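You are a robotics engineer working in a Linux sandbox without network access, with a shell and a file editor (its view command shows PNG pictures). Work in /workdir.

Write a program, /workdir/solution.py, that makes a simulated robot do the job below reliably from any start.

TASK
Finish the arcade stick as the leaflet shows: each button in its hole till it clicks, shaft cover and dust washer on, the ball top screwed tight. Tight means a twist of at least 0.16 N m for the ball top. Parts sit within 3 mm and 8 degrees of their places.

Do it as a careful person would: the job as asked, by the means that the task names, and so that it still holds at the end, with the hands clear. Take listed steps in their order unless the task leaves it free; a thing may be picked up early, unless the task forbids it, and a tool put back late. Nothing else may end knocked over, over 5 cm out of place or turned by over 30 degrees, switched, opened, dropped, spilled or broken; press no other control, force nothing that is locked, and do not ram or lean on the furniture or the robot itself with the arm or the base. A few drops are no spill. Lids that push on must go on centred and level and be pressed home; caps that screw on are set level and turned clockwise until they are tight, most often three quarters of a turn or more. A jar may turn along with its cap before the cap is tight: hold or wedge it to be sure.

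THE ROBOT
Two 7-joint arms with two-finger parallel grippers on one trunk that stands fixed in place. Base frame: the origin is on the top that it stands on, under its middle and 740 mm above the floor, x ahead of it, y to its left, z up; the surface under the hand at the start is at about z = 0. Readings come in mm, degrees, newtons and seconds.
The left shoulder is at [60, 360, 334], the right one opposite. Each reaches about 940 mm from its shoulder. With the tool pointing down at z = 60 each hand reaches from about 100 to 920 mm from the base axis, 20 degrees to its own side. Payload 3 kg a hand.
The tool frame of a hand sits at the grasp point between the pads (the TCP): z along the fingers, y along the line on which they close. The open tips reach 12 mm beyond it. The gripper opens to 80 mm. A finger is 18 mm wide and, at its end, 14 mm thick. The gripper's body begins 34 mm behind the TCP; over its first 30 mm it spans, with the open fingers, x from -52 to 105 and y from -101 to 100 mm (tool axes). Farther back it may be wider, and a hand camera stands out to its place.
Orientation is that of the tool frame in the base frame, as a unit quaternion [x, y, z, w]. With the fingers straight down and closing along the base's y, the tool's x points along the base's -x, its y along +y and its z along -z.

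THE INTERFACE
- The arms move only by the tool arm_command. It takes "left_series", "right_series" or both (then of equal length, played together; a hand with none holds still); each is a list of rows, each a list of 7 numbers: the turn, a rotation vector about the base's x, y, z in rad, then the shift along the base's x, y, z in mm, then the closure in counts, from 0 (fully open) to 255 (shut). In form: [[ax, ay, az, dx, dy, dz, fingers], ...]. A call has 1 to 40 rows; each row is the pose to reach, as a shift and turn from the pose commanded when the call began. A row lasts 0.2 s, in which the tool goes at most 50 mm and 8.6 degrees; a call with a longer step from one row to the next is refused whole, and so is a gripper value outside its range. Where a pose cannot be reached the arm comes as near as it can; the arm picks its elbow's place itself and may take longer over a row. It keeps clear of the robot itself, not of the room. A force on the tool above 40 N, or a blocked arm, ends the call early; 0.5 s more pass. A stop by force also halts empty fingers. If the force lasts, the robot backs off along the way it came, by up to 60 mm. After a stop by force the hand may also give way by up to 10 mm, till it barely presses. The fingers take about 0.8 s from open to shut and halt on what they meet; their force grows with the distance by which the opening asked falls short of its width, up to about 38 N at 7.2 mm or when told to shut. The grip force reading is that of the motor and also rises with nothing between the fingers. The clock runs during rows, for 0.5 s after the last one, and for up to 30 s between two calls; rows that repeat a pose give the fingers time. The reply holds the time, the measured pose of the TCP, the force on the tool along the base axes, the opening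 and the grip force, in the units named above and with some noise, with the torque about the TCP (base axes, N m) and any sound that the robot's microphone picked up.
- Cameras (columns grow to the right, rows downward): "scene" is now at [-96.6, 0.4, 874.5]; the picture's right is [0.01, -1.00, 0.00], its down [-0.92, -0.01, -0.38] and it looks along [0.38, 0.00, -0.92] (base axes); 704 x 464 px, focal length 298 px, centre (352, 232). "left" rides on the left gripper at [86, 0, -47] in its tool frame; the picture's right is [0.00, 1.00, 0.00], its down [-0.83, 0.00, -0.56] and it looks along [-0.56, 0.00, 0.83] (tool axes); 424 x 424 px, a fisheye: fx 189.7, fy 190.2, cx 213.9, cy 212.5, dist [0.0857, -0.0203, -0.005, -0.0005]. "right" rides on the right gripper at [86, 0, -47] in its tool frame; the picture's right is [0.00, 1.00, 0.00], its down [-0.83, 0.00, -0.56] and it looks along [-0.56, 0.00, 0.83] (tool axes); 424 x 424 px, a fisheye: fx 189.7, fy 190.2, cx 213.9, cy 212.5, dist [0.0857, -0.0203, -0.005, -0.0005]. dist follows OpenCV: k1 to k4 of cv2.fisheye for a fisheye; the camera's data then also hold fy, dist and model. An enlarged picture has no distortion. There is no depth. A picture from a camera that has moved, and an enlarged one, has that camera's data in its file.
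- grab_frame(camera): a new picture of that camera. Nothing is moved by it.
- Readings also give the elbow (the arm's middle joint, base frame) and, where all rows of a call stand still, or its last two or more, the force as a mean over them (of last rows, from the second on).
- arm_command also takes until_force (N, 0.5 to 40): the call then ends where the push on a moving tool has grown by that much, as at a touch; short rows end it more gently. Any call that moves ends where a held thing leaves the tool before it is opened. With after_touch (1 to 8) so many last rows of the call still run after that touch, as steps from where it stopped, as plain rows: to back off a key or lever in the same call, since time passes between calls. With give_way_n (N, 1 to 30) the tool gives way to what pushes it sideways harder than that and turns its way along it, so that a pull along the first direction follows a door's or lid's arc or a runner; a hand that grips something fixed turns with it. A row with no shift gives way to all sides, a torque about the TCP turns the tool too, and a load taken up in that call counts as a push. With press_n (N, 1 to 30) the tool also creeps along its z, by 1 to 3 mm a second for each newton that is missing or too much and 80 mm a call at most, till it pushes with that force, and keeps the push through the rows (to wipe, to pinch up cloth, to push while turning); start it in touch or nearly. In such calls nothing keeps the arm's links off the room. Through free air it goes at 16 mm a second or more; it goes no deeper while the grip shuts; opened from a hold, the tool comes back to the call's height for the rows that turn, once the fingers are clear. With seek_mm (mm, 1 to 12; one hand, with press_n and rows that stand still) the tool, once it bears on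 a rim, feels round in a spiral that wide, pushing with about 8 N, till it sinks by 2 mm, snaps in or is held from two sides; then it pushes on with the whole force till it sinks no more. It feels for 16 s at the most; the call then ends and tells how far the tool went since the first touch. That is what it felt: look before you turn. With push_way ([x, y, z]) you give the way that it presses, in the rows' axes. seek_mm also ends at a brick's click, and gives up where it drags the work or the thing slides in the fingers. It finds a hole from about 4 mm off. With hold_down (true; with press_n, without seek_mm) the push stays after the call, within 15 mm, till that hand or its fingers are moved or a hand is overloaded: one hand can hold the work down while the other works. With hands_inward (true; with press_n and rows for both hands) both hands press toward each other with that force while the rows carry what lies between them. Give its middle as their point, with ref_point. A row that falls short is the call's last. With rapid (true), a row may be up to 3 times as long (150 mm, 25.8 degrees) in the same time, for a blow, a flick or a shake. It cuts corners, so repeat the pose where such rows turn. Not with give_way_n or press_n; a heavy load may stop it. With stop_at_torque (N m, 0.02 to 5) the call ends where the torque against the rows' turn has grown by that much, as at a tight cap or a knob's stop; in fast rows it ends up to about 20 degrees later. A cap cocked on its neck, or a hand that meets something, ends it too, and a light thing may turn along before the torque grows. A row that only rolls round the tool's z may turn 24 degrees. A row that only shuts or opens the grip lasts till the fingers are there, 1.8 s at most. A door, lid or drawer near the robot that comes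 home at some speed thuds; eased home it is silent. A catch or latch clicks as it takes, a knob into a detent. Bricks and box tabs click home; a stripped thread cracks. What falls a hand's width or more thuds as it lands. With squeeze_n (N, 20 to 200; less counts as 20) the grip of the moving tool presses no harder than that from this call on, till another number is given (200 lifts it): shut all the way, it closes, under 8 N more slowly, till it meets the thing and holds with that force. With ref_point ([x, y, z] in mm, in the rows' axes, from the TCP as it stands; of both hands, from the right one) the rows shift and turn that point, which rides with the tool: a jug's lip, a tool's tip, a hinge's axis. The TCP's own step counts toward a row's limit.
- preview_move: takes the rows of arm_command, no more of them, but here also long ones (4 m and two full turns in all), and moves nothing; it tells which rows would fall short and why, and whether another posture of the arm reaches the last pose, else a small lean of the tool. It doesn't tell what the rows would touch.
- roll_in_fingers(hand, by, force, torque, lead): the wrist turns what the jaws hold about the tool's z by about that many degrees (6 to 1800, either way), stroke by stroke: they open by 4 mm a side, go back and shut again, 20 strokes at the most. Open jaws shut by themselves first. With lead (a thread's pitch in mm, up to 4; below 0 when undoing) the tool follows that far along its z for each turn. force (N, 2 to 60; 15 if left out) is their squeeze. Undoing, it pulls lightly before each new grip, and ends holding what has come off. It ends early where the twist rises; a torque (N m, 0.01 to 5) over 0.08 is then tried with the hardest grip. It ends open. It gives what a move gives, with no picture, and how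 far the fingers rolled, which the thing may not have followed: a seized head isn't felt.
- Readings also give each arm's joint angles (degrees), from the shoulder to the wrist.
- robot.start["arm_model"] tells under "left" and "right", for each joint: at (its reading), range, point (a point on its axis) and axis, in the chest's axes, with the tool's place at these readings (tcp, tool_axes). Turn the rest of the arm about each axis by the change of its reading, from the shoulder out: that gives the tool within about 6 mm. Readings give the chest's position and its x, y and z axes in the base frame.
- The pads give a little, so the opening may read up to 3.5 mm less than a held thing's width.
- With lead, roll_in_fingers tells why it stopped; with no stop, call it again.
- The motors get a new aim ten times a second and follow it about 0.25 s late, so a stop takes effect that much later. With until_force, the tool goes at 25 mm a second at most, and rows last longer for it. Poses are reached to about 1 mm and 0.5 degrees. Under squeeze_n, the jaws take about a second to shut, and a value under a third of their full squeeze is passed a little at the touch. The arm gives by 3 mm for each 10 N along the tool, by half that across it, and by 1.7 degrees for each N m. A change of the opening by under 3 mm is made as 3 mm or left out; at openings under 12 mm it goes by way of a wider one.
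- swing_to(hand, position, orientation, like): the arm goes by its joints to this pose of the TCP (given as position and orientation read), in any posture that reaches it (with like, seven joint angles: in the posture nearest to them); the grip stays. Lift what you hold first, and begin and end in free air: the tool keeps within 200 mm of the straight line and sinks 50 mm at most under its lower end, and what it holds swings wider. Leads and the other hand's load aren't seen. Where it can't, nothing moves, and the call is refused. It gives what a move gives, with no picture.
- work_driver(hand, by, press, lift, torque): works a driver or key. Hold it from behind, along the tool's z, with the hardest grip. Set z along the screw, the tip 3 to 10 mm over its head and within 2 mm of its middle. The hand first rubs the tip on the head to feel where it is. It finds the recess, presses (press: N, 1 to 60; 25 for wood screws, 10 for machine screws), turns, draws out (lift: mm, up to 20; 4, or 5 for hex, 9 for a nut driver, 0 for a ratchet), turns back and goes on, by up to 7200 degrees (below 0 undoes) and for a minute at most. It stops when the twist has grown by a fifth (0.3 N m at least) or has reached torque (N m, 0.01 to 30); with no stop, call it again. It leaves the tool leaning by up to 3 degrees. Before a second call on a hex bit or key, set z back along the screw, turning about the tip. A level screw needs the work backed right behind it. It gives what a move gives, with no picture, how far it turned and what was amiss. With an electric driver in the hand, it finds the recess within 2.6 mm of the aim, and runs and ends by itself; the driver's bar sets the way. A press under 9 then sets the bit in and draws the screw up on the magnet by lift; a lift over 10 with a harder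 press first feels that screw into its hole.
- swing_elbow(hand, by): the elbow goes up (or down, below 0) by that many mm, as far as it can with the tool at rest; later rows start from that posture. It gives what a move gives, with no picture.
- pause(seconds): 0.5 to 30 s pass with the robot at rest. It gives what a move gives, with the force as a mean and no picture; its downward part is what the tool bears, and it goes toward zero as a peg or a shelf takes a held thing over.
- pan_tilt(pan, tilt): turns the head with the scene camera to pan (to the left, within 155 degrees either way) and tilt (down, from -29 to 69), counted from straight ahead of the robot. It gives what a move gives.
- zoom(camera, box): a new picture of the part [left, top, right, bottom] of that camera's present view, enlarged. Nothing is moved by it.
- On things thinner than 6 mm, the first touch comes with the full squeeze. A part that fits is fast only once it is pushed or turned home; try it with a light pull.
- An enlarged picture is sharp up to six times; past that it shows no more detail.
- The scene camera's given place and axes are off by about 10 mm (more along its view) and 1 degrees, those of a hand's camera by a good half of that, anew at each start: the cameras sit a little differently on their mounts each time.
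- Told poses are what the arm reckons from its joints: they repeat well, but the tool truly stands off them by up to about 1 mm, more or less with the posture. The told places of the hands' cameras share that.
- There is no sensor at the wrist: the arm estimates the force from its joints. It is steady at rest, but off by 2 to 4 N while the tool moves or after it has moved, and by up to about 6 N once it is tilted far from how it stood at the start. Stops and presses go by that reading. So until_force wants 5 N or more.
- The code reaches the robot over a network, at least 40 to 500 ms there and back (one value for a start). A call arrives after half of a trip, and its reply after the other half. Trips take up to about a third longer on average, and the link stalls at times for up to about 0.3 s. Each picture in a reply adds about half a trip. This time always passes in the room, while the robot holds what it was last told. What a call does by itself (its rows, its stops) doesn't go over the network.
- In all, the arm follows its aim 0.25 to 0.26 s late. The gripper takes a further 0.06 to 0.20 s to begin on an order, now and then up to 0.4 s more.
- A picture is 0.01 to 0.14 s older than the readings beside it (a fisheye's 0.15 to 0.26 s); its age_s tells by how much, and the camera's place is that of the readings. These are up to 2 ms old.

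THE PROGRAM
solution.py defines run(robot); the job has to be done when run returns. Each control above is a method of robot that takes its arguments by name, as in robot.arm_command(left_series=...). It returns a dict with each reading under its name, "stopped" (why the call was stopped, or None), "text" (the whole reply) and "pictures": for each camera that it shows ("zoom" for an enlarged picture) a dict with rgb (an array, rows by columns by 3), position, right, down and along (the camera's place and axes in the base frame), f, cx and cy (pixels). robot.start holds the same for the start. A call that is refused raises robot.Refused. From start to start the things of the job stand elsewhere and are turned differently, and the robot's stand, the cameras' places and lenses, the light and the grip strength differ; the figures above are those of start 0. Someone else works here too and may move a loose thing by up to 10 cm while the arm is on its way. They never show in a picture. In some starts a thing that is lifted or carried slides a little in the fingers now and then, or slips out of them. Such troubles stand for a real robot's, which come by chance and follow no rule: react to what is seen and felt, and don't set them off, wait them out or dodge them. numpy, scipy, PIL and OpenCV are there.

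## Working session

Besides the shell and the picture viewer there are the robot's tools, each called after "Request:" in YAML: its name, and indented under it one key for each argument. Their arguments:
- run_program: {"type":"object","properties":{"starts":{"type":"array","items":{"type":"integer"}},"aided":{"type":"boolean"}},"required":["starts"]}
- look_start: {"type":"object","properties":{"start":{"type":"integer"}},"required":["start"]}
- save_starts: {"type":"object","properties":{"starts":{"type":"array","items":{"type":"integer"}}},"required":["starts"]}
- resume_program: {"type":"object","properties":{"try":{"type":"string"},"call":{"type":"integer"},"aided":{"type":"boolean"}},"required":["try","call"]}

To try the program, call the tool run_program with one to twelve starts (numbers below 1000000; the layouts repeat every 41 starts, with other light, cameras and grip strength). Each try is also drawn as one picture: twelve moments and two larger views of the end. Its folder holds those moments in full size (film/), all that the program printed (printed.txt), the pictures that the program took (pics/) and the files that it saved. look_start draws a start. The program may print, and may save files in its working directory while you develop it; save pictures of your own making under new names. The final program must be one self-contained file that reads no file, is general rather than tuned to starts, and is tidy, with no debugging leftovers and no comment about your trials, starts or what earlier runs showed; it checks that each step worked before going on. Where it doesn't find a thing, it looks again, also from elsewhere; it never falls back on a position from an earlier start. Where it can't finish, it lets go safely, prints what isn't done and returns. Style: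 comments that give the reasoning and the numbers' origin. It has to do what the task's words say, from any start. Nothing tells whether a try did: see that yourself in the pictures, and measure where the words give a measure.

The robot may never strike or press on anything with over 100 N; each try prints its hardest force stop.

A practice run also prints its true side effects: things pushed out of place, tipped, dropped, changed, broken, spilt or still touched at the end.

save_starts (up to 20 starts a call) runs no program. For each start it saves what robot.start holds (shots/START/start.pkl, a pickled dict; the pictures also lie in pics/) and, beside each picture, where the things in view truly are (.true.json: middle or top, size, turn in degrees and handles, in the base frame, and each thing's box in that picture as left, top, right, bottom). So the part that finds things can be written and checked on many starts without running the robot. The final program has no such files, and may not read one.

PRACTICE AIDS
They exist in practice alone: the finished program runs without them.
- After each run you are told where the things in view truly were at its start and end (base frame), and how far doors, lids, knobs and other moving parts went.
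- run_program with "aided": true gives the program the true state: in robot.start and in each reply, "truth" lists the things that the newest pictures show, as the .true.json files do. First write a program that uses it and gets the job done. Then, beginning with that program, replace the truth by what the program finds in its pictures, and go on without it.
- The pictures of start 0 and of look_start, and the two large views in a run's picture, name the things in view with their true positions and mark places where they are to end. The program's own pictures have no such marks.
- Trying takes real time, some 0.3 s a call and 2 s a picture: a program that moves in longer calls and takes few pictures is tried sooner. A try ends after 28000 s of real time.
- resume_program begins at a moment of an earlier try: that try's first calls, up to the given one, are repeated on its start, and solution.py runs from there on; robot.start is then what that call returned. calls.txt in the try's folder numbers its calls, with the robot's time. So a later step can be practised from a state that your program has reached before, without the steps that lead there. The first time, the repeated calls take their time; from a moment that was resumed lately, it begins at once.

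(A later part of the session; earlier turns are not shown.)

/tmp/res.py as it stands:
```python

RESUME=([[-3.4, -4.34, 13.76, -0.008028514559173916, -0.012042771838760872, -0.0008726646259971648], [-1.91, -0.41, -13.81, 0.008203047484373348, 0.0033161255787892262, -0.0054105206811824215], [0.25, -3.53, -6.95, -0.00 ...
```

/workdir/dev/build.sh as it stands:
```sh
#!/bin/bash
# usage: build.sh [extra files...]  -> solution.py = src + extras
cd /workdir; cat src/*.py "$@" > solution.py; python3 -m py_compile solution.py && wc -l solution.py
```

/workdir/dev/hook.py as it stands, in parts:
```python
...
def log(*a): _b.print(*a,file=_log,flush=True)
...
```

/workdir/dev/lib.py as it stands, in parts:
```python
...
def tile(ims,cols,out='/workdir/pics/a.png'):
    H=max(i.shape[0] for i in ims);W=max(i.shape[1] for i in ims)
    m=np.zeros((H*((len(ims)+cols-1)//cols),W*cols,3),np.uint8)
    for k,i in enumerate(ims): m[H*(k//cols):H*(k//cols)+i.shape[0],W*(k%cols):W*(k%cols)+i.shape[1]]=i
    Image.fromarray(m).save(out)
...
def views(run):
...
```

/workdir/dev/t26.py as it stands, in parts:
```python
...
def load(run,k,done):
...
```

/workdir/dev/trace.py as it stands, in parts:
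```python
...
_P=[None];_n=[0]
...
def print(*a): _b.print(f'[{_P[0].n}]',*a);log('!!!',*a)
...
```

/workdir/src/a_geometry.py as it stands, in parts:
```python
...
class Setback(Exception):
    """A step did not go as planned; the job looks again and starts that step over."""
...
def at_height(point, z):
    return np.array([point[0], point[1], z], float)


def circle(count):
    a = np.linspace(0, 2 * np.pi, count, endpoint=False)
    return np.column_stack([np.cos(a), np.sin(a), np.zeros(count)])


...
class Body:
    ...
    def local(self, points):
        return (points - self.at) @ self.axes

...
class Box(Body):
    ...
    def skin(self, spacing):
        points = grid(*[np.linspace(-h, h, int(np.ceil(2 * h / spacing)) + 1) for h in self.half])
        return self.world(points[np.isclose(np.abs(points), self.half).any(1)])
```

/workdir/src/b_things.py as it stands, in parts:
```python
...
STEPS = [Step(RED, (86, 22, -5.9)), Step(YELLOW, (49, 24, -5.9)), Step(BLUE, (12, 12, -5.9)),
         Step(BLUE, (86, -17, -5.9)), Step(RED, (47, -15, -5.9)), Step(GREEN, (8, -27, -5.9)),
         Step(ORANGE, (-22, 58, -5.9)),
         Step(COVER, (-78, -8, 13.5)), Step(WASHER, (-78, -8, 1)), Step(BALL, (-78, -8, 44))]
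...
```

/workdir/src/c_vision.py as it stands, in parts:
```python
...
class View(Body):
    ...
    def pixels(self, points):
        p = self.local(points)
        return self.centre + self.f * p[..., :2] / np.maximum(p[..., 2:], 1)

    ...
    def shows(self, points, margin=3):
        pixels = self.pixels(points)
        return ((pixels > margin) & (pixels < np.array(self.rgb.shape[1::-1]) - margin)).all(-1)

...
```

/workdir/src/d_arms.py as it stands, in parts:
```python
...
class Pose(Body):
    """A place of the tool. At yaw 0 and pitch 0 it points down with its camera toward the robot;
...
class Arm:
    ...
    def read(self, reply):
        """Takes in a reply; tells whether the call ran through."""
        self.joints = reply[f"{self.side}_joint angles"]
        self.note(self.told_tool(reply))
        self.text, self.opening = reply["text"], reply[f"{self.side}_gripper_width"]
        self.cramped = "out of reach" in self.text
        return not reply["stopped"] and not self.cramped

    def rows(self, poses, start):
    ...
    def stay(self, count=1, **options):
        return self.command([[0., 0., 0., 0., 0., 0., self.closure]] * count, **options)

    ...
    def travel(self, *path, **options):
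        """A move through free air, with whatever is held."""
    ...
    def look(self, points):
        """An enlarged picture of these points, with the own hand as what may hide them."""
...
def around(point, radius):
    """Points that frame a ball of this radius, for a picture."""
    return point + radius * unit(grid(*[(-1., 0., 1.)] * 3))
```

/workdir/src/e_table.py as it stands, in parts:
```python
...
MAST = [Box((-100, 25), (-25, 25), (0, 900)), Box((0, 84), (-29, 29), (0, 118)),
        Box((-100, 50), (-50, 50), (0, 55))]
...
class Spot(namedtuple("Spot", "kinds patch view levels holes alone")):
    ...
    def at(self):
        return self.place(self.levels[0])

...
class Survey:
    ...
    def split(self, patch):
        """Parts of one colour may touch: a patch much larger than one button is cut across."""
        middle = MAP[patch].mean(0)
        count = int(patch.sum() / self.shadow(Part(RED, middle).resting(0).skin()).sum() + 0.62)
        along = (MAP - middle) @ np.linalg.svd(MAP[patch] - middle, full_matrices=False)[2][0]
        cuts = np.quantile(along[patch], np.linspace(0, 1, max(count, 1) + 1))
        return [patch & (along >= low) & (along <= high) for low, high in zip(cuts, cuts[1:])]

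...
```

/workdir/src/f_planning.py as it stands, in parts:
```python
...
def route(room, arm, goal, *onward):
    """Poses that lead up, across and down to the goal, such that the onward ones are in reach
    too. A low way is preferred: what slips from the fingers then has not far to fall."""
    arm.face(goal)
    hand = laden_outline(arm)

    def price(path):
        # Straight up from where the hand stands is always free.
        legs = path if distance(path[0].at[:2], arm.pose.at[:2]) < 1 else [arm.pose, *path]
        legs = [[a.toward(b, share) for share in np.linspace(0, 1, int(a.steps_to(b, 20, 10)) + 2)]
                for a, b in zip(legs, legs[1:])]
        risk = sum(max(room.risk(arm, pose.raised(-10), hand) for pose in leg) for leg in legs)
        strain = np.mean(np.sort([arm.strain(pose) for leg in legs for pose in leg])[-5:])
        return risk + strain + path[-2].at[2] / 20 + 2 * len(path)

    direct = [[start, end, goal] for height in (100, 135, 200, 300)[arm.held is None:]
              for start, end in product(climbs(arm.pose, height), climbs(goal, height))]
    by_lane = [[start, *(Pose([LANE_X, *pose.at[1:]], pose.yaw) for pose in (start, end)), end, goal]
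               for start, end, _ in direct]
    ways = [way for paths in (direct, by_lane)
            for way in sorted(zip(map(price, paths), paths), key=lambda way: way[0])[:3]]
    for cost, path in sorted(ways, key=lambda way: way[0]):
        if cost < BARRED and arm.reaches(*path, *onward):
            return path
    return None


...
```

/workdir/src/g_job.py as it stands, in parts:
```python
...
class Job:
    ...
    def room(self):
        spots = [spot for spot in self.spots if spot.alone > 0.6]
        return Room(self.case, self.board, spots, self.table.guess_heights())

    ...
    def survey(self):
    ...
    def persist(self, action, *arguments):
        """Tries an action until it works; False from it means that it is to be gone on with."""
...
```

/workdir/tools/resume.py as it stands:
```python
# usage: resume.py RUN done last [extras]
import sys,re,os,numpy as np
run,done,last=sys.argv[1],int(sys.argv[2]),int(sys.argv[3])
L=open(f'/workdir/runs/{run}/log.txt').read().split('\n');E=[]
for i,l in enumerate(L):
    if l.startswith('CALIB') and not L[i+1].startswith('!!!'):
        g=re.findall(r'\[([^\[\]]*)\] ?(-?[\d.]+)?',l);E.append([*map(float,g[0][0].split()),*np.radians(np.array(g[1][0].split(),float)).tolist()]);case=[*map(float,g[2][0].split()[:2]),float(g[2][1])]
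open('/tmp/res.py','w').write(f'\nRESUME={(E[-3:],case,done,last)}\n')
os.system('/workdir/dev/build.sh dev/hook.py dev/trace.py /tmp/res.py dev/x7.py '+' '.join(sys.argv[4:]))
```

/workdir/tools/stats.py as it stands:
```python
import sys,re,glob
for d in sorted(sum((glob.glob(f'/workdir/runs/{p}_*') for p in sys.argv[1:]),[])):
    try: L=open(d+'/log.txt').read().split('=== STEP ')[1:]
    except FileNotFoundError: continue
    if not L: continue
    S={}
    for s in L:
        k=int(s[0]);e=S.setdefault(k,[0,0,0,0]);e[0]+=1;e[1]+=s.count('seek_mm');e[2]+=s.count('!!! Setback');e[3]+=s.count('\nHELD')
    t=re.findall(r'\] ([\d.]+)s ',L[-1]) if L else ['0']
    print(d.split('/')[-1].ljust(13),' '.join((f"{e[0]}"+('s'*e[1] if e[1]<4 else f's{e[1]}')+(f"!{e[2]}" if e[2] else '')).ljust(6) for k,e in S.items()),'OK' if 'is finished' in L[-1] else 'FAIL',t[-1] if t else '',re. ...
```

Request:
resume_program:
  try: "030_start16"
  call: 313
  aided: true

```text
start 16: the program ran to its end; ended at 770 s after 89 calls; force stops 0; side effects: none; picture: runs/034_start16/film.png
truly, at the start (base frame, mm): arcade stick case middle [298.0, 38.0, 45.0], turned -88.0 degrees; dust washer middle [319.0, 285.0, 23.0], turned -82.0 degrees; large blue button middle [123.0, -37.0, 14.0], turned 122.0 degrees; large yellow button middle [223.0, 257.0, 14.0], turned 2.0 degrees; large red button middle [431.0, 119.0, 14.0], turned 43.0 degrees; large green button middle [226.0, -252.0, 14.0], turned -159.0 degrees; large red button middle [412.0, -326.0, 14.0], turned -160.0 degrees; large blue button middle [395.0, -135.0, 14.0], turned 0.0 degrees; small orange button middle [445.0, 185.0, 14.0], turned 138.0 degrees; ball top middle [453.0, 289.0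, 16.0], turned -17.0 degrees; hard drive middle [408.0, 367.0, 54.0], turned -90.0 degrees; hard drive middle [408.0, 405.0, 54.0], turned -90.0 degrees; hard drive middle [408.0, 443.0, 54.0], turned -90.0 degrees; arcade stick leaflet middle [604.0, 80.0, 133.0], turned -90.0 degrees; hard drive middle [408.0, 481.0, 54.0], turned -90.0 degrees; antenna middle [334.0, 399.0, 47.0], turned -90.0 degrees
truly, at the end (base frame, mm): arcade stick case middle [298.0, 38.0, 45.0], turned -88.0 degrees; shaft cover middle [254.0, 205.0, 14.0], turned 136.0 degrees; dust washer middle [319.0, 285.0, 23.0], turned -82.0 degrees; large blue button middle [284.0, -48.0, 47.0], turned 90.0 degrees; large yellow button middle [324.0, -10.0, 47.0], turned 46.0 degrees; large red button middle [323.0, -47.0, 47.0], turned 26.0 degrees; large green button middle [226.0, -252.0, 14.0], turned -159.0 degrees; large red button middle [285.0, -9.0, 47.0], turned 150.0 degrees; large blue button middle [311.0, 27.0, 47.0], turned 30.0 degrees; small orange button middle [445.0, 185.0, 14.0], turned 138.0 degrees; ball top middle [453.0, 289.0, 16.0], turned -17.0 degrees; server frame middle [320.0, 685.0, 25.0], turned -90.0 degrees; hard drive middle [408.0, 481.0, 54.0], turned -90.0 degrees; thumb nut middle [334.0, 481.0, 26.0], turned -90.0 degrees; drive spacer middle [465.0, 685.0, 10.0], turned -90.0 degrees; hard drive middle [408.0, 443.0, 54.0], turned -90.0 degrees
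[11] Setback: no red button is at [451. 289.]
[86] done 5 The arcade stick is finished.
```

```bash
cd /workdir; python3 tools/resume.py 030_start18 3 4
```

```text
1908 solution.py
```

Request:
resume_program:
  try: "030_start18"
  call: 443
  aided: true

```text
start 18: the program ran to its end; ended at 1274 s after 211 calls; force stops 0; side effects: none; picture: runs/035_start18/film.png
truly, at the start (base frame, mm): arcade stick case middle [271.0, -80.0, 45.0], turned -91.0 degrees; dust washer middle [268.0, 170.0, 23.0], turned -77.0 degrees; large blue button middle [263.0, -271.0, 14.0], turned 106.0 degrees; large yellow button middle [158.0, 128.0, 14.0], turned -124.0 degrees; large red button middle [101.0, -26.0, 14.0], turned 72.0 degrees; large green button middle [50.0, -183.0, 14.0], turned -165.0 degrees; large red button middle [349.0, -279.0, 14.0], turned 102.0 degrees; large blue button middle [131.0, -180.0, 14.0], turned -144.0 degrees; small orange button middle [389.0, 98.0, 14.0], turned -110.0 degrees; ball top middle [396.0, 240.0, 15.0], turned 145.0 degrees; arcade stick leaflet middle [526.0, -65.0, 133.0], turned -92.0 degrees; hard drive middle [358.0, 317.0, 54.0], turned -90.0 degrees; hard drive middle [358.0, 355.0, 54.0], turned -90.0 degrees; hard drive middle [358.0, 393.0, 54.0], turned -90.0 degrees; peg board middle [295.0, 153.0, 13.0], turned -77.0 degrees; antenna middle [284.0, 311.0, 47.0], turned -90.0 degrees
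truly, at the end (base frame, mm): arcade stick case middle [271.0, -80.0, 45.0], turned -91.0 degrees; shaft cover middle [175.0, 248.0, 14.0], turned 4.0 degrees; dust washer middle [268.0, 170.0, 23.0], turned -77.0 degrees; large blue button middle [656.0, 127.0, 14.0], turned 96.0 degrees; large yellow button middle [294.0, -129.0, 47.0], turned 148.0 degrees; large red button middle [101.0, -26.0, 14.0], turned 72.0 degrees; large green button middle [50.0, -183.0, 14.0], turned -165.0 degrees; large red button middle [292.0, -166.0, 47.0], turned -62.0 degrees; large blue button middle [283.0, -92.0, 47.0], turned -154.0 degrees; small orange button middle [389.0, 98.0, 14.0], turned -110.0 degrees; ball top middle [396.0, 240.0, 15.0], turned 145.0 degrees; server frame middle [270.0, 635.0, 25.0], turned -90.0 degrees; game server leaflet middle [569.0, 635.0, 133.0], turned -90.0 degrees; drive spacer middle [415.0, 635.0, 10.0], turned -90.0 degrees; hard drive middle [358.0, 431.0, 54.0], turned -90.0 degrees; hard drive middle [358.0, 393.0, 54.0], turned -90.0 degrees
[10] Setback: a move was stopped
[22] Setback: a move was stopped
[33] Setback: a move was stopped
[45] Setback: a move was stopped
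[56] Setback: a move was stopped
[67] Setback: a move was stopped
[86] Setback: a move was stopped
[106] Setback: a move was stopped
[118] Setback: a move was stopped
[130] Setback: a move was stopped
[142] Setback: a move was stopped
[153] Setback: a move was stopped
[165] Setback: a move was stopped
[177] Setback: a move was stopped
[189] Setback: a move was stopped
[201] Setback: a move was stopped
[208] done 3
```

```bash
cd /workdir; sed -i 's/for height in (100, 135, 200, 300)/for height in (108, 135, 200, 300)/' src/f_planning.py; cat > dev/x8.py <<'EOF'
# realistic drops: the jaws open at a random row of the carry to the seat
import random as _rnd
_drops={};_arm=[None];_R=_rnd.Random()
_po=Job.put_on;_cmd=Arm.command
def _tstate(kind): return [(o['centre'],o['tilt']) for o in _P[0].truth if kind.name in o['name']]
def _command(a,rows,**o):
    if _arm[0] is a and len(rows)>3 and np.linalg.norm(rows[-1][3:5])>40:
        k=_R.randrange(1,len(rows)-1);rows=[r[:6]+[r[6] if i<k else 60] for i,r in enumerate(rows[:k+3])];_arm[0]=None
        kind=a.held.kind;a.held=None;a.closure=60;_cmd(a,rows);a.stay(8);a.look(around(at_height(a.pose.at,0),200));log('DROPPED',a.pose.at,_tstate(kind))
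        raise Setback('dev drop')
    return _cmd(a,rows,**o)
Arm.command=_command
def _put_on(s,arm,step):
    k=STEPS.index(step);n=_drops[k]=_drops.get(k,0)+1
    _R.seed(int(s.case.at[0]/7)*131+k*5+n+int(_P[0].start['left_position'][0]))
    if k>=5 and n<=(2 if k>6 else 1): _arm[0]=arm
    try: return _po(s,arm,step)
    finally: _arm[0]=None
Job.put_on=_put_on
ATTEMPTS=12
EOF
dev/build.sh dev/hook.py dev/trace.py dev/x8.py
```

```text
1904 solution.py
```

Request:
run_program:
  starts: [56,57,59,44,46,47]
  aided: true

```text
start 56: the program ran to its end; ended at 1708 s after 875 calls; force stops 1, the hardest at 40 N; side effects: none; picture: runs/036_start56/film.png
truly, at the start (base frame, mm): arcade stick case middle [320.0, -65.0, 45.0], turned -90.0 degrees; dust washer middle [293.0, 191.0, 23.0], turned -99.0 degrees; large blue button middle [181.0, -160.0, 14.0], turned -161.0 degrees; large yellow button middle [215.0, 162.0, 14.0], turned -16.0 degrees; large red button middle [376.0, -277.0, 14.0], turned 177.0 degrees; large green button middle [98.0, -180.0, 14.0], turned -150.0 degrees; large red button middle [374.0, -385.0, 14.0], turned -156.0 degrees; large blue button middle [306.0, -355.0, 14.0], turned -136.0 degrees; small orange button middle [453.0, -11.0, 14.0], turned 146.0 degrees; ball top middle [445.0, 92.0, 16.0], turned 169.0 degrees; hard drive middle [408.0, 267.0, 54.0], turned -90.0 degrees; hard drive middle [408.0, 305.0, 54.0], turned -90.0 degrees; hard drive middle [408.0, 343.0, 54.0], turned -90.0 degrees; arcade stick leaflet middle [602.0, -102.0, 133.0], turned -86.0 degrees; hard drive middle [408.0, 381.0, 54.0], turned -90.0 degrees; antenna middle [334.0, 261.0, 47.0], turned -90.0 degrees
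truly, at the end (base frame, mm): arcade stick case middle [319.0, -65.0, 45.0], turned -90.0 degrees; shaft cover middle [311.0, 13.0, 66.0], turned 139.0 degrees; dust washer middle [311.0, 13.0, 53.0], turned -100.0 degrees; large blue button middle [332.0, -77.0, 47.0], turned -160.0 degrees; large yellow button middle [344.0, -114.0, 47.0], turned -14.0 degrees; large red button middle [305.0, -112.0, 47.0], turned 178.0 degrees; large green button middle [292.0, -73.0, 47.0], turned -142.0 degrees; large red button middle [342.0, -151.0, 47.0], turned -140.0 degrees; large blue button middle [303.0, -151.0, 47.0], turned -134.0 degrees; small orange button middle [377.0, -43.0, 47.0], turned -167.0 degrees; ball top middle [311.0, 13.0, 97.0], turned 65.0 degrees; server frame middle [320.0, 585.0, 25.0], turned -90.0 degrees; drive spacer middle [465.0, 585.0, 10.0], turned -90.0 degrees; game server leaflet middle [618.0, 585.0, 133.0], turned -90.0 degrees
[248] Setback: dev drop
[309] Setback: dev drop
[341] Setback: the views of the orange button disagree
[372] Setback: the views of the orange button disagree
[475] Setback: dev drop
[531] Setback: dev drop
[611] Setback: dev drop
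[732] Setback: dev drop
[875] The arcade stick is finished.

start 57: the program ran to its end; ended at 2156 s after 1075 calls; force stops 1, the hardest at 40 N; side effects: none; picture: runs/036_start57/film.png
truly, at the start (base frame, mm): arcade stick case middle [298.0, 38.0, 45.0], turned -88.0 degrees; shaft cover middle [254.0, 205.0, 14.0], turned 136.0 degrees; dust washer middle [319.0, 285.0, 23.0], turned -82.0 degrees; large blue button middle [123.0, -37.0, 14.0], turned 122.0 degrees; large yellow button middle [223.0, 257.0, 14.0], turned 2.0 degrees; large red button middle [431.0, 119.0, 14.0], turned 43.0 degrees; large green button middle [226.0, -252.0, 14.0], turned -159.0 degrees; large red button middle [412.0, -326.0, 14.0], turned -160.0 degrees; large blue button middle [395.0, -135.0, 14.0], turned 0.0 degrees; small orange button middle [445.0, 185.0, 14.0], turned 138.0 degrees; ball top middle [453.0, 289.0, 16.0], turned -17.0 degrees; hard drive middle [408.0, 367.0, 54.0], turned -90.0 degrees; hard drive middle [408.0, 405.0, 54.0], turned -90.0 degrees; hard drive middle [408.0, 443.0, 54.0], turned -90.0 degrees; hard drive middle [408.0, 481.0, 54.0], turned -90.0 degrees; antenna middle [334.0, 361.0, 47.0], turned -90.0 degrees
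truly, at the end (base frame, mm): arcade stick case middle [299.0, 38.0, 45.0], turned -88.0 degrees; shaft cover middle [288.0, 116.0, 66.0], turned 100.0 degrees; dust washer middle [288.0, 116.0, 53.0], turned -115.0 degrees; large blue button middle [311.0, 27.0, 47.0], turned 168.0 degrees; large yellow button middle [324.0, -10.0, 47.0], turned 2.0 degrees; large red button middle [285.0, -9.0, 47.0], turned 27.0 degrees; large green button middle [272.0, 29.0, 47.0], turned 16.0 degrees; large red button middle [323.0, -47.0, 47.0], turned -156.0 degrees; large blue button middle [284.0, -48.0, 47.0], turned 28.0 degrees; small orange button middle [356.0, 62.0, 47.0], turned 136.0 degrees; ball top middle [288.0, 116.0, 97.0], turned 77.0 degrees; server frame middle [320.0, 685.0, 25.0], turned -90.0 degrees; hard drive middle [408.0, 481.0, 54.0], turned -90.0 degrees; thumb nut middle [334.0, 481.0, 26.0], turned -90.0 degrees; drive spacer middle [465.0, 685.0, 10.0], turned -90.0 degrees; hard drive middle [408.0, 443.0, 54.0], turned -90.0 degrees
[66] Setback: the part slipped from the fingers
[278] Setback: dev drop
[366] Setback: dev drop
[425] Setback: dev drop
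[480] Setback: dev drop
[534] Setback: dev drop
[572] Setback: dev drop
[650] Setback: dev drop
[818] Setback: dev drop
[1075] The arcade stick is finished.

start 59: the program ran to its end; ended at 516 s after 244 calls; force stops 0; side effects: none; picture: runs/036_start59/film.png
truly, at the start (base frame, mm): arcade stick case middle [271.0, -80.0, 45.0], turned -91.0 degrees; shaft cover middle [175.0, 248.0, 14.0], turned 4.0 degrees; dust washer middle [268.0, 170.0, 23.0], turned -77.0 degrees; large blue button middle [263.0, -271.0, 14.0], turned 106.0 degrees; large yellow button middle [158.0, 128.0, 14.0], turned -124.0 degrees; large red button middle [101.0, -26.0, 14.0], turned 72.0 degrees; large green button middle [50.0, -183.0, 14.0], turned -165.0 degrees; large red button middle [349.0, -279.0, 14.0], turned 102.0 degrees; large blue button middle [131.0, -180.0, 14.0], turned -144.0 degrees; small orange button middle [389.0, 98.0, 14.0], turned -110.0 degrees; ball top middle [396.0, 240.0, 15.0], turned 145.0 degrees; arcade stick leaflet middle [526.0, -65.0, 133.0], turned -92.0 degrees; hard drive middle [358.0, 317.0, 54.0], turned -90.0 degrees; hard drive middle [358.0, 355.0, 54.0], turned -90.0 degrees; hard drive middle [358.0, 393.0, 54.0], turned -90.0 degrees; peg board middle [295.0, 153.0, 13.0], turned -77.0 degrees
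truly, at the end (base frame, mm): arcade stick case middle [271.0, -80.0, 45.0], turned -91.0 degrees; shaft cover middle [175.0, 248.0, 14.0], turned 4.0 degrees; dust washer middle [268.0, 170.0, 23.0], turned -77.0 degrees; large blue button middle [253.0, -165.0, 47.0], turned 106.0 degrees; large yellow button middle [294.0, -129.0, 47.0], turned -93.0 degrees; large red button middle [101.0, -26.0, 14.0], turned 72.0 degrees; large green button middle [50.0, -183.0, 14.0], turned -165.0 degrees; large red button middle [292.0, -166.0, 47.0], turned 102.0 degrees; large blue button middle [283.0, -92.0, 47.0], turned -143.0 degrees; small orange button middle [389.0, 98.0, 14.0], turned -110.0 degrees; ball top middle [396.0, 240.0, 15.0], turned 145.0 degrees; server frame middle [270.0, 635.0, 25.0], turned -90.0 degrees; game server leaflet middle [569.0, 635.0, 133.0], turned -90.0 degrees; drive spacer middle [415.0, 635.0, 10.0], turned -90.0 degrees; hard drive middle [358.0, 431.0, 54.0], turned -90.0 degrees; thumb nut middle [284.0, 431.0, 26.0], turned -90.0 degrees
[209] Setback: no free way is in reach
[212] Setback: no free way is in reach
[215] Setback: no free way is in reach
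[218] Setback: no free way is in reach
[221] Setback: no free way is in reach
[224] Setback: no free way is in reach
[227] Setback: no free way is in reach
[230] Setback: no free way is in reach
[233] Setback: no free way is in reach
[236] Setback: no free way is in reach
[239] Setback: no free way is in reach
[242] Setback: no free way is in reach
[244] Not done: red button, green button, orange button, shaft cover, dust washer, ball top

start 44: the program ran to its end; ended at 199 s after 124 calls; force stops 0; side effects: none; picture: runs/036_start44/film.png
truly, at the start (base frame, mm): arcade stick case middle [327.0, -107.0, 45.0], turned -86.0 degrees; shaft cover middle [213.0, 149.0, 14.0], turned -160.0 degrees; dust washer middle [320.0, 132.0, 23.0], turned -73.0 degrees; large blue button middle [388.0, -325.0, 14.0], turned 46.0 degrees; large yellow button middle [143.0, 37.0, 14.0], turned 143.0 degrees; large red button middle [81.0, -231.0, 14.0], turned -95.0 degrees; large green button middle [387.0, -409.0, 14.0], turned 6.0 degrees; large red button middle [207.0, -334.0, 14.0], turned 11.0 degrees; large blue button middle [129.0, -87.0, 14.0], turned 98.0 degrees; small orange button middle [157.0, 108.0, 14.0], turned -128.0 degrees; ball top middle [228.0, 203.0, 16.0], turned -152.0 degrees; hard drive middle [408.0, 267.0, 54.0], turned -90.0 degrees; arcade stick leaflet middle [594.0, -37.0, 133.0], turned -86.0 degrees; hard drive middle [408.0, 305.0, 54.0], turned -90.0 degrees; hard drive middle [408.0, 343.0, 54.0], turned -90.0 degrees; antenna middle [334.0, 261.0, 47.0], turned -90.0 degrees
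truly, at the end (base frame, mm): arcade stick case middle [327.0, -107.0, 45.0], turned -86.0 degrees; dust washer middle [320.0, 132.0, 23.0], turned -73.0 degrees; large blue button middle [388.0, -325.0, 14.0], turned 46.0 degrees; large red button middle [186.0, -132.0, 14.0], turned 9.0 degrees; large green button middle [387.0, -409.0, 14.0], turned 6.0 degrees; large red button middle [207.0, -334.0, 14.0], turned 11.0 degrees; peg board middle [347.0, 117.0, 13.0], turned -73.0 degrees; arcade stick leaflet middle [594.0, -37.0, 133.0], turned -86.0 degrees; antenna middle [334.0, 261.0, 47.0], turned -90.0 degrees; small heat sink middle [268.0, 281.0, 24.0], turned -90.0 degrees
[80] Setback: the left arm has no free way back
[82] Setback: the left arm has no free way back
[84] Setback: the left arm has no free way back
[86] Setback: the left arm has no free way back
[88] Setback: the left arm has no free way back
[90] Setback: the left arm has no free way back
[92] Setback: the left arm has no free way back
[94] Setback: the left arm has no free way back
[96] Setback: the left arm has no free way back
[98] Setback: the left arm has no free way back
[100] Setback: the left arm has no free way back
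[102] Setback: the left arm has no free way back
[104] Setback: the left arm has no free way back
[106] Setback: the left arm has no free way back
[108] Setback: the left arm has no free way back
[110] Setback: the left arm has no free way back
[112] Setback: the left arm has no free way back
[114] Setback: the left arm has no free way back
[116] Setback: the left arm has no free way back
[118] Setback: the left arm has no free way back
[120] Setback: the left arm has no free way back
[122] Setback: the left arm has no free way back
[124] Setback: the left arm has no free way back
[124] Not done: red button, yellow button, blue button, blue button, red button, green button, orange button, shaft cover, dust washer, ball top

start 46: the program ran to its end; ended at 1955 s after 981 calls; force stops 2, the hardest at 40 N; side effects: none; picture: runs/036_start46/film.png
truly, at the start (base frame, mm): arcade stick case middle [320.0, -65.0, 45.0], turned -90.0 degrees; shaft cover middle [189.0, -2.0, 14.0], turned -114.0 degrees; dust washer middle [343.0, 172.0, 23.0], turned -90.0 degrees; large blue button middle [282.0, -255.0, 14.0], turned -14.0 degrees; large yellow button middle [157.0, 252.0, 14.0], turned -13.0 degrees; large red button middle [387.0, -257.0, 14.0], turned 131.0 degrees; large green button middle [449.0, -54.0, 14.0], turned 109.0 degrees; large red button middle [101.0, -159.0, 14.0], turned 45.0 degrees; large blue button middle [366.0, -333.0, 14.0], turned 149.0 degrees; small orange button middle [204.0, 115.0, 14.0], turned -151.0 degrees; ball top middle [195.0, -155.0, 16.0], turned -78.0 degrees; arcade stick leaflet middle [601.0, -23.0, 133.0], turned -90.0 degrees; hard drive middle [408.0, 267.0, 54.0], turned -90.0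 degrees; hard drive middle [408.0, 305.0, 54.0], turned -90.0 degrees; hard drive middle [408.0, 343.0, 54.0], turned -90.0 degrees; hard drive middle [408.0, 381.0, 54.0], turned -90.0 degrees
truly, at the end (base frame, mm): arcade stick case middle [320.0, -65.0, 45.0], turned -90.0 degrees; shaft cover middle [311.0, 13.0, 66.0], turned 122.0 degrees; dust washer middle [312.0, 12.0, 53.0], turned 105.0 degrees; large blue button middle [303.0, -151.0, 47.0], turned -15.0 degrees; large yellow button middle [344.0, -114.0, 47.0], turned -14.0 degrees; large red button middle [305.0, -112.0, 47.0], turned 177.0 degrees; large green button middle [293.0, -73.0, 47.0], turned -93.0 degrees; large red button middle [342.0, -151.0, 47.0], turned 46.0 degrees; large blue button middle [332.0, -77.0, 47.0], turned 150.0 degrees; small orange button middle [377.0, -43.0, 47.0], turned -117.0 degrees; ball top middle [311.0, 13.0, 97.0], turned -58.0 degrees; server frame middle [320.0, 585.0, 25.0], turned -90.0 degrees; drive spacer middle [465.0, 585.0, 10.0], turned -90.0 degrees; game server leaflet middle [618.0, 585.0, 133.0], turned -90.0 degrees; card holder middle [340.0, 847.0, 11.0], turned -90.0 degrees
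[275] Setback: dev drop
[364] Setback: dev drop
[441] Setback: no shaft cover is at [191.  -3.]
[468] Setback: dev drop
[523] Setback: dev drop
[579] Setback: dev drop
[665] Setback: dev drop
[823] Setback: dev drop
[981] The arcade stick is finished.

start 47: the program ran to its end; ended at 2164 s after 1284 calls; force stops 0; side effects: none; picture: runs/036_start47/film.png
truly, at the start (base frame, mm): arcade stick case middle [270.0, 35.0, 45.0], turned -90.0 degrees; shaft cover middle [404.0, 174.0, 14.0], turned -5.0 degrees; dust washer middle [297.0, 283.0, 23.0], turned -89.0 degrees; large blue button middle [270.0, -175.0, 14.0], turned -177.0 degrees; large yellow button middle [219.0, 243.0, 14.0], turned 73.0 degrees; large red button middle [175.0, -196.0, 14.0], turned 117.0 degrees; large green button middle [148.0, 4.0, 14.0], turned 158.0 degrees; large red button middle [250.0, -290.0, 14.0], turned 152.0 degrees; large blue button middle [403.0, 2.0, 14.0], turned -49.0 degrees; small orange button middle [187.0, 308.0, 14.0], turned 112.0 degrees; ball top middle [421.0, 214.0, 16.0], turned 160.0 degrees; arcade stick leaflet middle [545.0, 42.0, 133.0], turned -89.0 degrees; hard drive middle [358.0, 481.0, 54.0], turned -90.0 degrees; hard drive middle [358.0, 443.0, 54.0], turned -90.0 degrees; hard drive middle [358.0, 405.0, 54.0], turned -90.0 degrees; hard drive middle [358.0, 367.0, 54.0], turned -90.0 degrees
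truly, at the end (base frame, mm): arcade stick case middle [270.0, 35.0, 45.0], turned -90.0 degrees; shaft cover middle [262.0, 113.0, 66.0], turned 36.0 degrees; dust washer middle [272.0, 173.0, 1.0], turned -92.0 degrees; large blue button middle [253.0, -51.0, 47.0], turned -177.0 degrees; large yellow button middle [294.0, -14.0, 47.0], turned 72.0 degrees; large red button middle [255.0, -12.0, 47.0], turned 118.0 degrees; large green button middle [243.0, 27.0, 47.0], turned 125.0 degrees; large red button middle [292.0, -51.0, 47.0], turned 156.0 degrees; large blue button middle [282.0, 23.0, 47.0], turned -48.0 degrees; small orange button middle [328.0, 57.0, 47.0], turned -11.0 degrees; ball top middle [421.0, 214.0, 16.0], turned 160.0 degrees; hard drive middle [358.0, 481.0, 54.0], turned -90.0 degrees; server frame middle [270.0, 685.0, 25.0], turned -90.0 degrees; game server leaflet middle [569.0, 685.0, 133.0], turned -90.0 degrees; drive spacer middle [415.0, 685.0, 10.0], turned -90.0 degrees; hard drive middle [358.0, 443.0, 54.0], turned -90.0 degrees
[227] Setback: no red button is at [421. 214.]
[295] Setback: dev drop
[316] Setback: no free way is in reach
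[411] Setback: dev drop
[470] Setback: dev drop
[495] Setback: no shaft cover is at [373. 165.]
[526] Setback: dev drop
[612] Setback: dev drop
[639] Setback: dev drop
[664] Setback: the dust washer is not between the fingers
[731] Setback: no dust washer is to be seen
[797] Setback: no dust washer is to be seen
[863] Setback: no dust washer is to be seen
[933] Setback: no dust washer is at [397. 482.]
[1010] Setback: no dust washer is at [ 467. -166.]
[1086] Setback: no dust washer is at [208. 554.]
[1154] Setback: no dust washer is at [396. 483.]
[1216] Setback: no dust washer is to be seen
[1279] Setback: no dust washer is to be seen
[1284] Not done: dust washer, ball top
```

```bash
cd /workdir; python3 tools/stats.py 036; awk -v a=62 -v b=84 '/^  \[[0-9]+\]/{n=substr($1,2)+0} n>=a&&n<=b' runs/036_start44/log.txt | cut -c1-300; python3 - <<'EOF'
exec(open('/workdir/dev/t26.py').read().split("if __name__")[0])
s,case,board,arms=load('036_start59',210,STEPS[:4])
def draw(v,h=None):
    im=cv2.resize(np.clip(v.rgb*1.5,0,255).astype(np.uint8),None,fx=2,fy=2,interpolation=cv2.INTER_CUBIC)
    for b in MAST[1:]:
        for p in v.pixels(b.skin(6)[(np.isclose(np.abs(b.local(b.skin(6))),b.half).sum(1)>1)])*2: cv2.circle(im,(int(p[0]),int(p[1])),1,(0,255,255),-1)
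    p=v.pixels(np.array([70,-10,40.]))*2
    return cv2.getRectSubPix(im,(500,500),(float(p[0]),float(p[1])))
ims=[draw(s.view)]
for run in ('036_start59','030_start18','029_start12','036_start57'):
  for n,d in views(run).items():
    v=d['view']
    if v.shows(np.array([[84,-29,0],[84,29,0],[84,0,60.]])).all() and len(ims)<6: ims.append(draw(v));print(run,n,v.at)
tile(ims,3)
EOF
```

```text
036_start44   12!23  FAIL 198.8 ['43']
036_start46   1      2      1      1      1      3!1    3!1    5!3    2ss!1  9!2    OK 1954.8 ['231']
036_start47   1      1      1      1      2!1    3!2    3!1    5!3    12!12  FAIL 2164.3 ['275']
036_start56   1      1      1      1      1      2!1    5!3    2!1    2!1    7!2    OK 1708.2 ['232']
036_start57   2!1    1      1s     1      1      3!1    2!1    4!2    3!2    11!2   OK 2156.3 ['231']
036_start59   1      1      1      1      12!12  FAIL 516.1 ['120']
  [62] 108.6s arm l 5 {'until_force': 12} at [87.3, -215.7, 86.1] f [-1.1, 2.0, 1.0] tz 0.4 w 42.9 
  [63] zoom {'camera': 'left'}
EXAMINE red button spot off [ 1.02 -2.86  0.5 ] true tilt 0 | found red button [  80.72 -231.78   14.57] tilt 1.0 off [-0.28 -0.78  0.57] true tilt 0 [('red', 7, 0.77), ('red', 16, 0.77), ('bal', 7, 0.37), ('bal', 16, 0.27), ('ora', 7, 0.37), ('ora', 16, 0.37)]
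  [64] preview l every row is in reach
CHOOSE left [  81.11 -230.29   30.69] yaw -105 pitch -30.0 cost 54.4 best 44.4 crowd 0.1 way [135, 135, 86]
  [65] 114.1s arm l 3  at [85.6, -214.3, 86.1] f [-1.1, -0.1, -0.6] tz 0.22 w 42.9 
  [66] 115.8s arm l 6  at [80.9, -229.5, 55.2] f [1.0, -0.8, -0.5] tz 0.04 w 42.9 
  [67] 118.4s arm l 10 {'until_force': 8} at [80.8, -229.8, 30.8] f [-0.6, -1.2, 1.6] tz 0.04 w 42.9 
  [68] 119.6s arm l 1 {'squeeze_n': 200} at [80.8, -229.8, 31.0] f [-1.2, -1.8, 2.4] tz 0.03 w 31.7 
  [69] 120.9s arm l 4  at [81.1, -230.0, 55.9] f [-1.2, -1.0, -1.7] tz 0.14 w 31.7 
  [70] 122.5s arm l 5  at [85.8, -213.1, 86.0] f [-2.7, -1.3, -1.1] tz 0.13 w 31.7 
  [71] preview l every row is in reach
CHOOSE left [ 184.36 -131.97   30.99] yaw 0 pitch -29.0 cost 17.5 best 3.1 crowd 0.0 way [108, 108, 108, 108, 60]
  [72] 126.6s arm l 3  at [85.2, -213.5, 108.6] f [-1.9, 0.8, -0.9] tz 0.1 w 31.7 
  [73] 129.4s arm l 11  at [420.3, -212.5, 107.8] f [-2.8, 1.0, -0.4] tz -0.1 w 31.7 
  [74] 133.3s arm l 17  at [420.1, -132.2, 108.1] f [0.2, -1.5, -1.0] tz 0.12 w 31.7 
  [75] 136.0s arm l 9  at [184.2, -132.0, 108.1] f [-0.2, 1.7, 0.4] tz -0.1 w 31.7 
  [76] 138.7s arm l 5 {'until_force': 12} at [184.3, -131.9, 60.7] f [0.0, -0.4, 1.7] tz -0.08 w 31.7 
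  [77] 140.5s arm l 6 {'until_force': 8} at [184.9, -132.1, 39.2] f [0.2, -1.5, 2.4] tz 0.14 w 31.7 
  [78] 142.6s arm l 8 {'until_force': 6} at [184.2, -132.1, 31.1] f [-1.8, -0.6, 1.0] tz 0.0 w 31.7 stopped in row 8 (left hand): the force on the tool changed by as much as was asked; the commanded pose now lies on the row's line, as far along as the tool got
  [79] 143.6s arm l 1  at [184.2, -132.1, 31.0] f [-1.7, -0.6, 0.9] tz 0.0 w 41.9 
  [80] 145.5s arm l 7  at [184.4, -131.8, 91.4] f [-2.8, -1.5, -0.5] tz -0.04 w 41.9 
=== STEP 0 red button
!!! Setback: the left arm has no free way back
  [81] 147.0s arm l 1  at [184.5, -131.9, 91.3] f [-2.6, -1.0, -0.6] tz -0.05 w 41.9 
  [82] 147.8s arm r 1  at [329.3, -659.2, 400.2] f [1.9, 0.3, -0.1] tz -0.03 w 79.9 
=== STEP 0 red button
!!! Setback: the left arm has no free way back
  [83] 149.5s arm l 1  at [184.5, -131.9, 91.3] f [-2.6, -1.2, -0.5] tz -0.05 w 41.9 
  [84] 150.2s arm r 1  at [329.3, -659.2, 400.2] f [1.6, 0.5, -0.3] tz -0.02 w 79.9 
=== STEP 0 red button
!!! Setback: the left arm has no free way back
036_start59 18 [ 367.86 -110.96  197.01]
036_start59 47 [ 322.89 -154.96  182.16]
036_start59 52 [399.84 -66.21 237.46]
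030_start18 18 [ 361.18 -109.58  196.93]
030_start18 47 [ 318.13 -148.72  182.13]
```

View /workdir/pics/a.png

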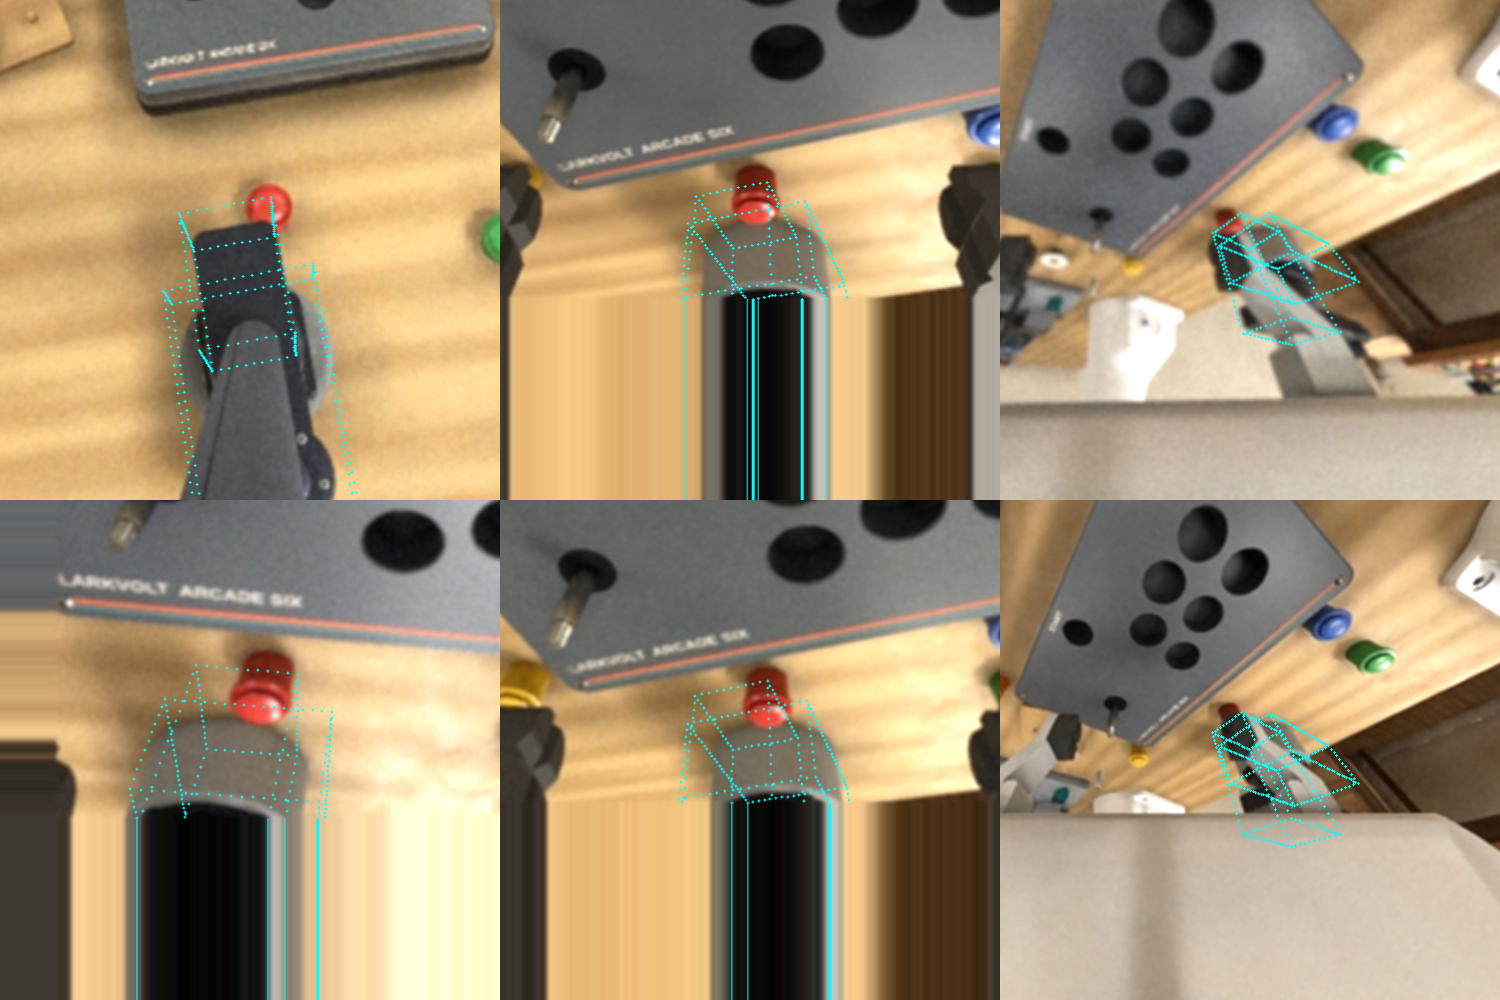

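```bash
cd /workdir; cat > dev/x9.py <<'EOF'
def main(job):
    a=job.arms[1];job.persist(job.calibrate_hand,a);job.survey()
    for at,yaw,pitch in (((300,0,200),0,35),((260,-120,130),-30,50),((170,-170,130),-60,40),((200,130,150),30,45),((130,-150,150),-80,30),((250,-20,110),0,55)):
        pose=Pose(at,yaw,pitch);path=route(job.room(),a,pose)
        log('PATH',at,path and len(path))
        if path: a.travel(*path);a.look(around(np.array([30,0,80.]),110))
EOF
dev/build.sh dev/hook.py dev/trace.py dev/x9.py
```

```text
1890 solution.py
```

Request:
run_program:
  starts: [59]
  aided: true

```text
start 59: the program ran to its end; ended at 96 s after 52 calls; force stops 0; side effects: none; picture: runs/037_start59/film.png
truly, at the start (base frame, mm): arcade stick case middle [271.0, -80.0, 45.0], turned -91.0 degrees; shaft cover middle [175.0, 248.0, 14.0], turned 4.0 degrees; dust washer middle [268.0, 170.0, 23.0], turned -77.0 degrees; large blue button middle [263.0, -271.0, 14.0], turned 106.0 degrees; large yellow button middle [158.0, 128.0, 14.0], turned -124.0 degrees; large red button middle [101.0, -26.0, 14.0], turned 72.0 degrees; large green button middle [50.0, -183.0, 14.0], turned -165.0 degrees; large red button middle [349.0, -279.0, 14.0], turned 102.0 degrees; large blue button middle [131.0, -180.0, 14.0], turned -144.0 degrees; small orange button middle [389.0, 98.0, 14.0], turned -110.0 degrees; ball top middle [396.0, 240.0, 15.0], turned 145.0 degrees; arcade stick leaflet middle [526.0, -65.0, 133.0], turned -92.0 degrees; hard drive middle [358.0, 317.0, 54.0], turned -90.0 degrees; hard drive middle [358.0, 355.0, 54.0], turned -90.0 degrees; hard drive middle [358.0, 393.0, 54.0], turned -90.0 degrees; peg board middle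 [295.0, 153.0, 13.0], turned -77.0 degrees
truly, at the end (base frame, mm): arcade stick case middle [271.0, -80.0, 45.0], turned -91.0 degrees; shaft cover middle [175.0, 248.0, 14.0], turned 4.0 degrees; dust washer middle [268.0, 170.0, 23.0], turned -77.0 degrees; large blue button middle [263.0, -271.0, 14.0], turned 106.0 degrees; large yellow button middle [158.0, 128.0, 14.0], turned -124.0 degrees; large red button middle [101.0, -26.0, 14.0], turned 72.0 degrees; large green button middle [50.0, -183.0, 14.0], turned -165.0 degrees; large red button middle [349.0, -279.0, 14.0], turned 102.0 degrees; large blue button middle [131.0, -180.0, 14.0], turned -144.0 degrees; small orange button middle [389.0, 98.0, 14.0], turned -110.0 degrees; ball top middle [396.0, 240.0, 15.0], turned 145.0 degrees; peg board middle [295.0, 153.0, 13.0], turned -77.0 degrees; arcade stick leaflet middle [526.0, -65.0, 133.0], turned -92.0 degrees; antenna middle [284.0, 311.0, 47.0], turned -90.0 degrees; hard drive middle [358.0, 317.0, 54.0], turned -90.0 degrees; small heat sink middle [218.0, 331.0, 24.0], turned -90.0 degrees
```

```bash
cd /workdir; grep PATH runs/037_start59/log.txt; cat > dev/t30.py <<'EOF'
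exec(open('/workdir/dev/lib.py').read())
V=[d['view'] for d in views('037_start59').values()][4:]
def draw(v,boxes):
    im=cv2.resize((255*np.clip(v.rgb/255,0,1)**.6).astype(np.uint8),None,fx=1.3,fy=1.3,interpolation=cv2.INTER_CUBIC)
    for b in boxes:
        for p in v.pixels(b.skin(8)[(np.isclose(np.abs(b.local(b.skin(8))),b.half).sum(1)>1)])*1.3: cv2.circle(im,(int(p[0]),int(p[1])),1,(0,255,255),-1)
    return im
if __name__=='__main__':
    for v in V: print(v.at,v.axes[:,2])
    tile([draw(v,MAST[1:]) for v in V],3)
EOF
python3 dev/t30.py
```

```text
PATH (300, 0, 200) 3
PATH (260, -120, 130) 3
PATH (170, -170, 130) None
PATH (200, 130, 150) 3
PATH (130, -150, 150) None
PATH (250, -20, 110) 3
[254.36   9.67 281.53] [-0.02  0.01 -1.  ]
[ 244.41 -100.17  220.47] [-0.23  0.15 -0.96]
[168.37 123.83 237.65] [-0.17 -0.09 -0.98]
[234.26 -10.66 201.97] [-0.36  0.01 -0.93]
```

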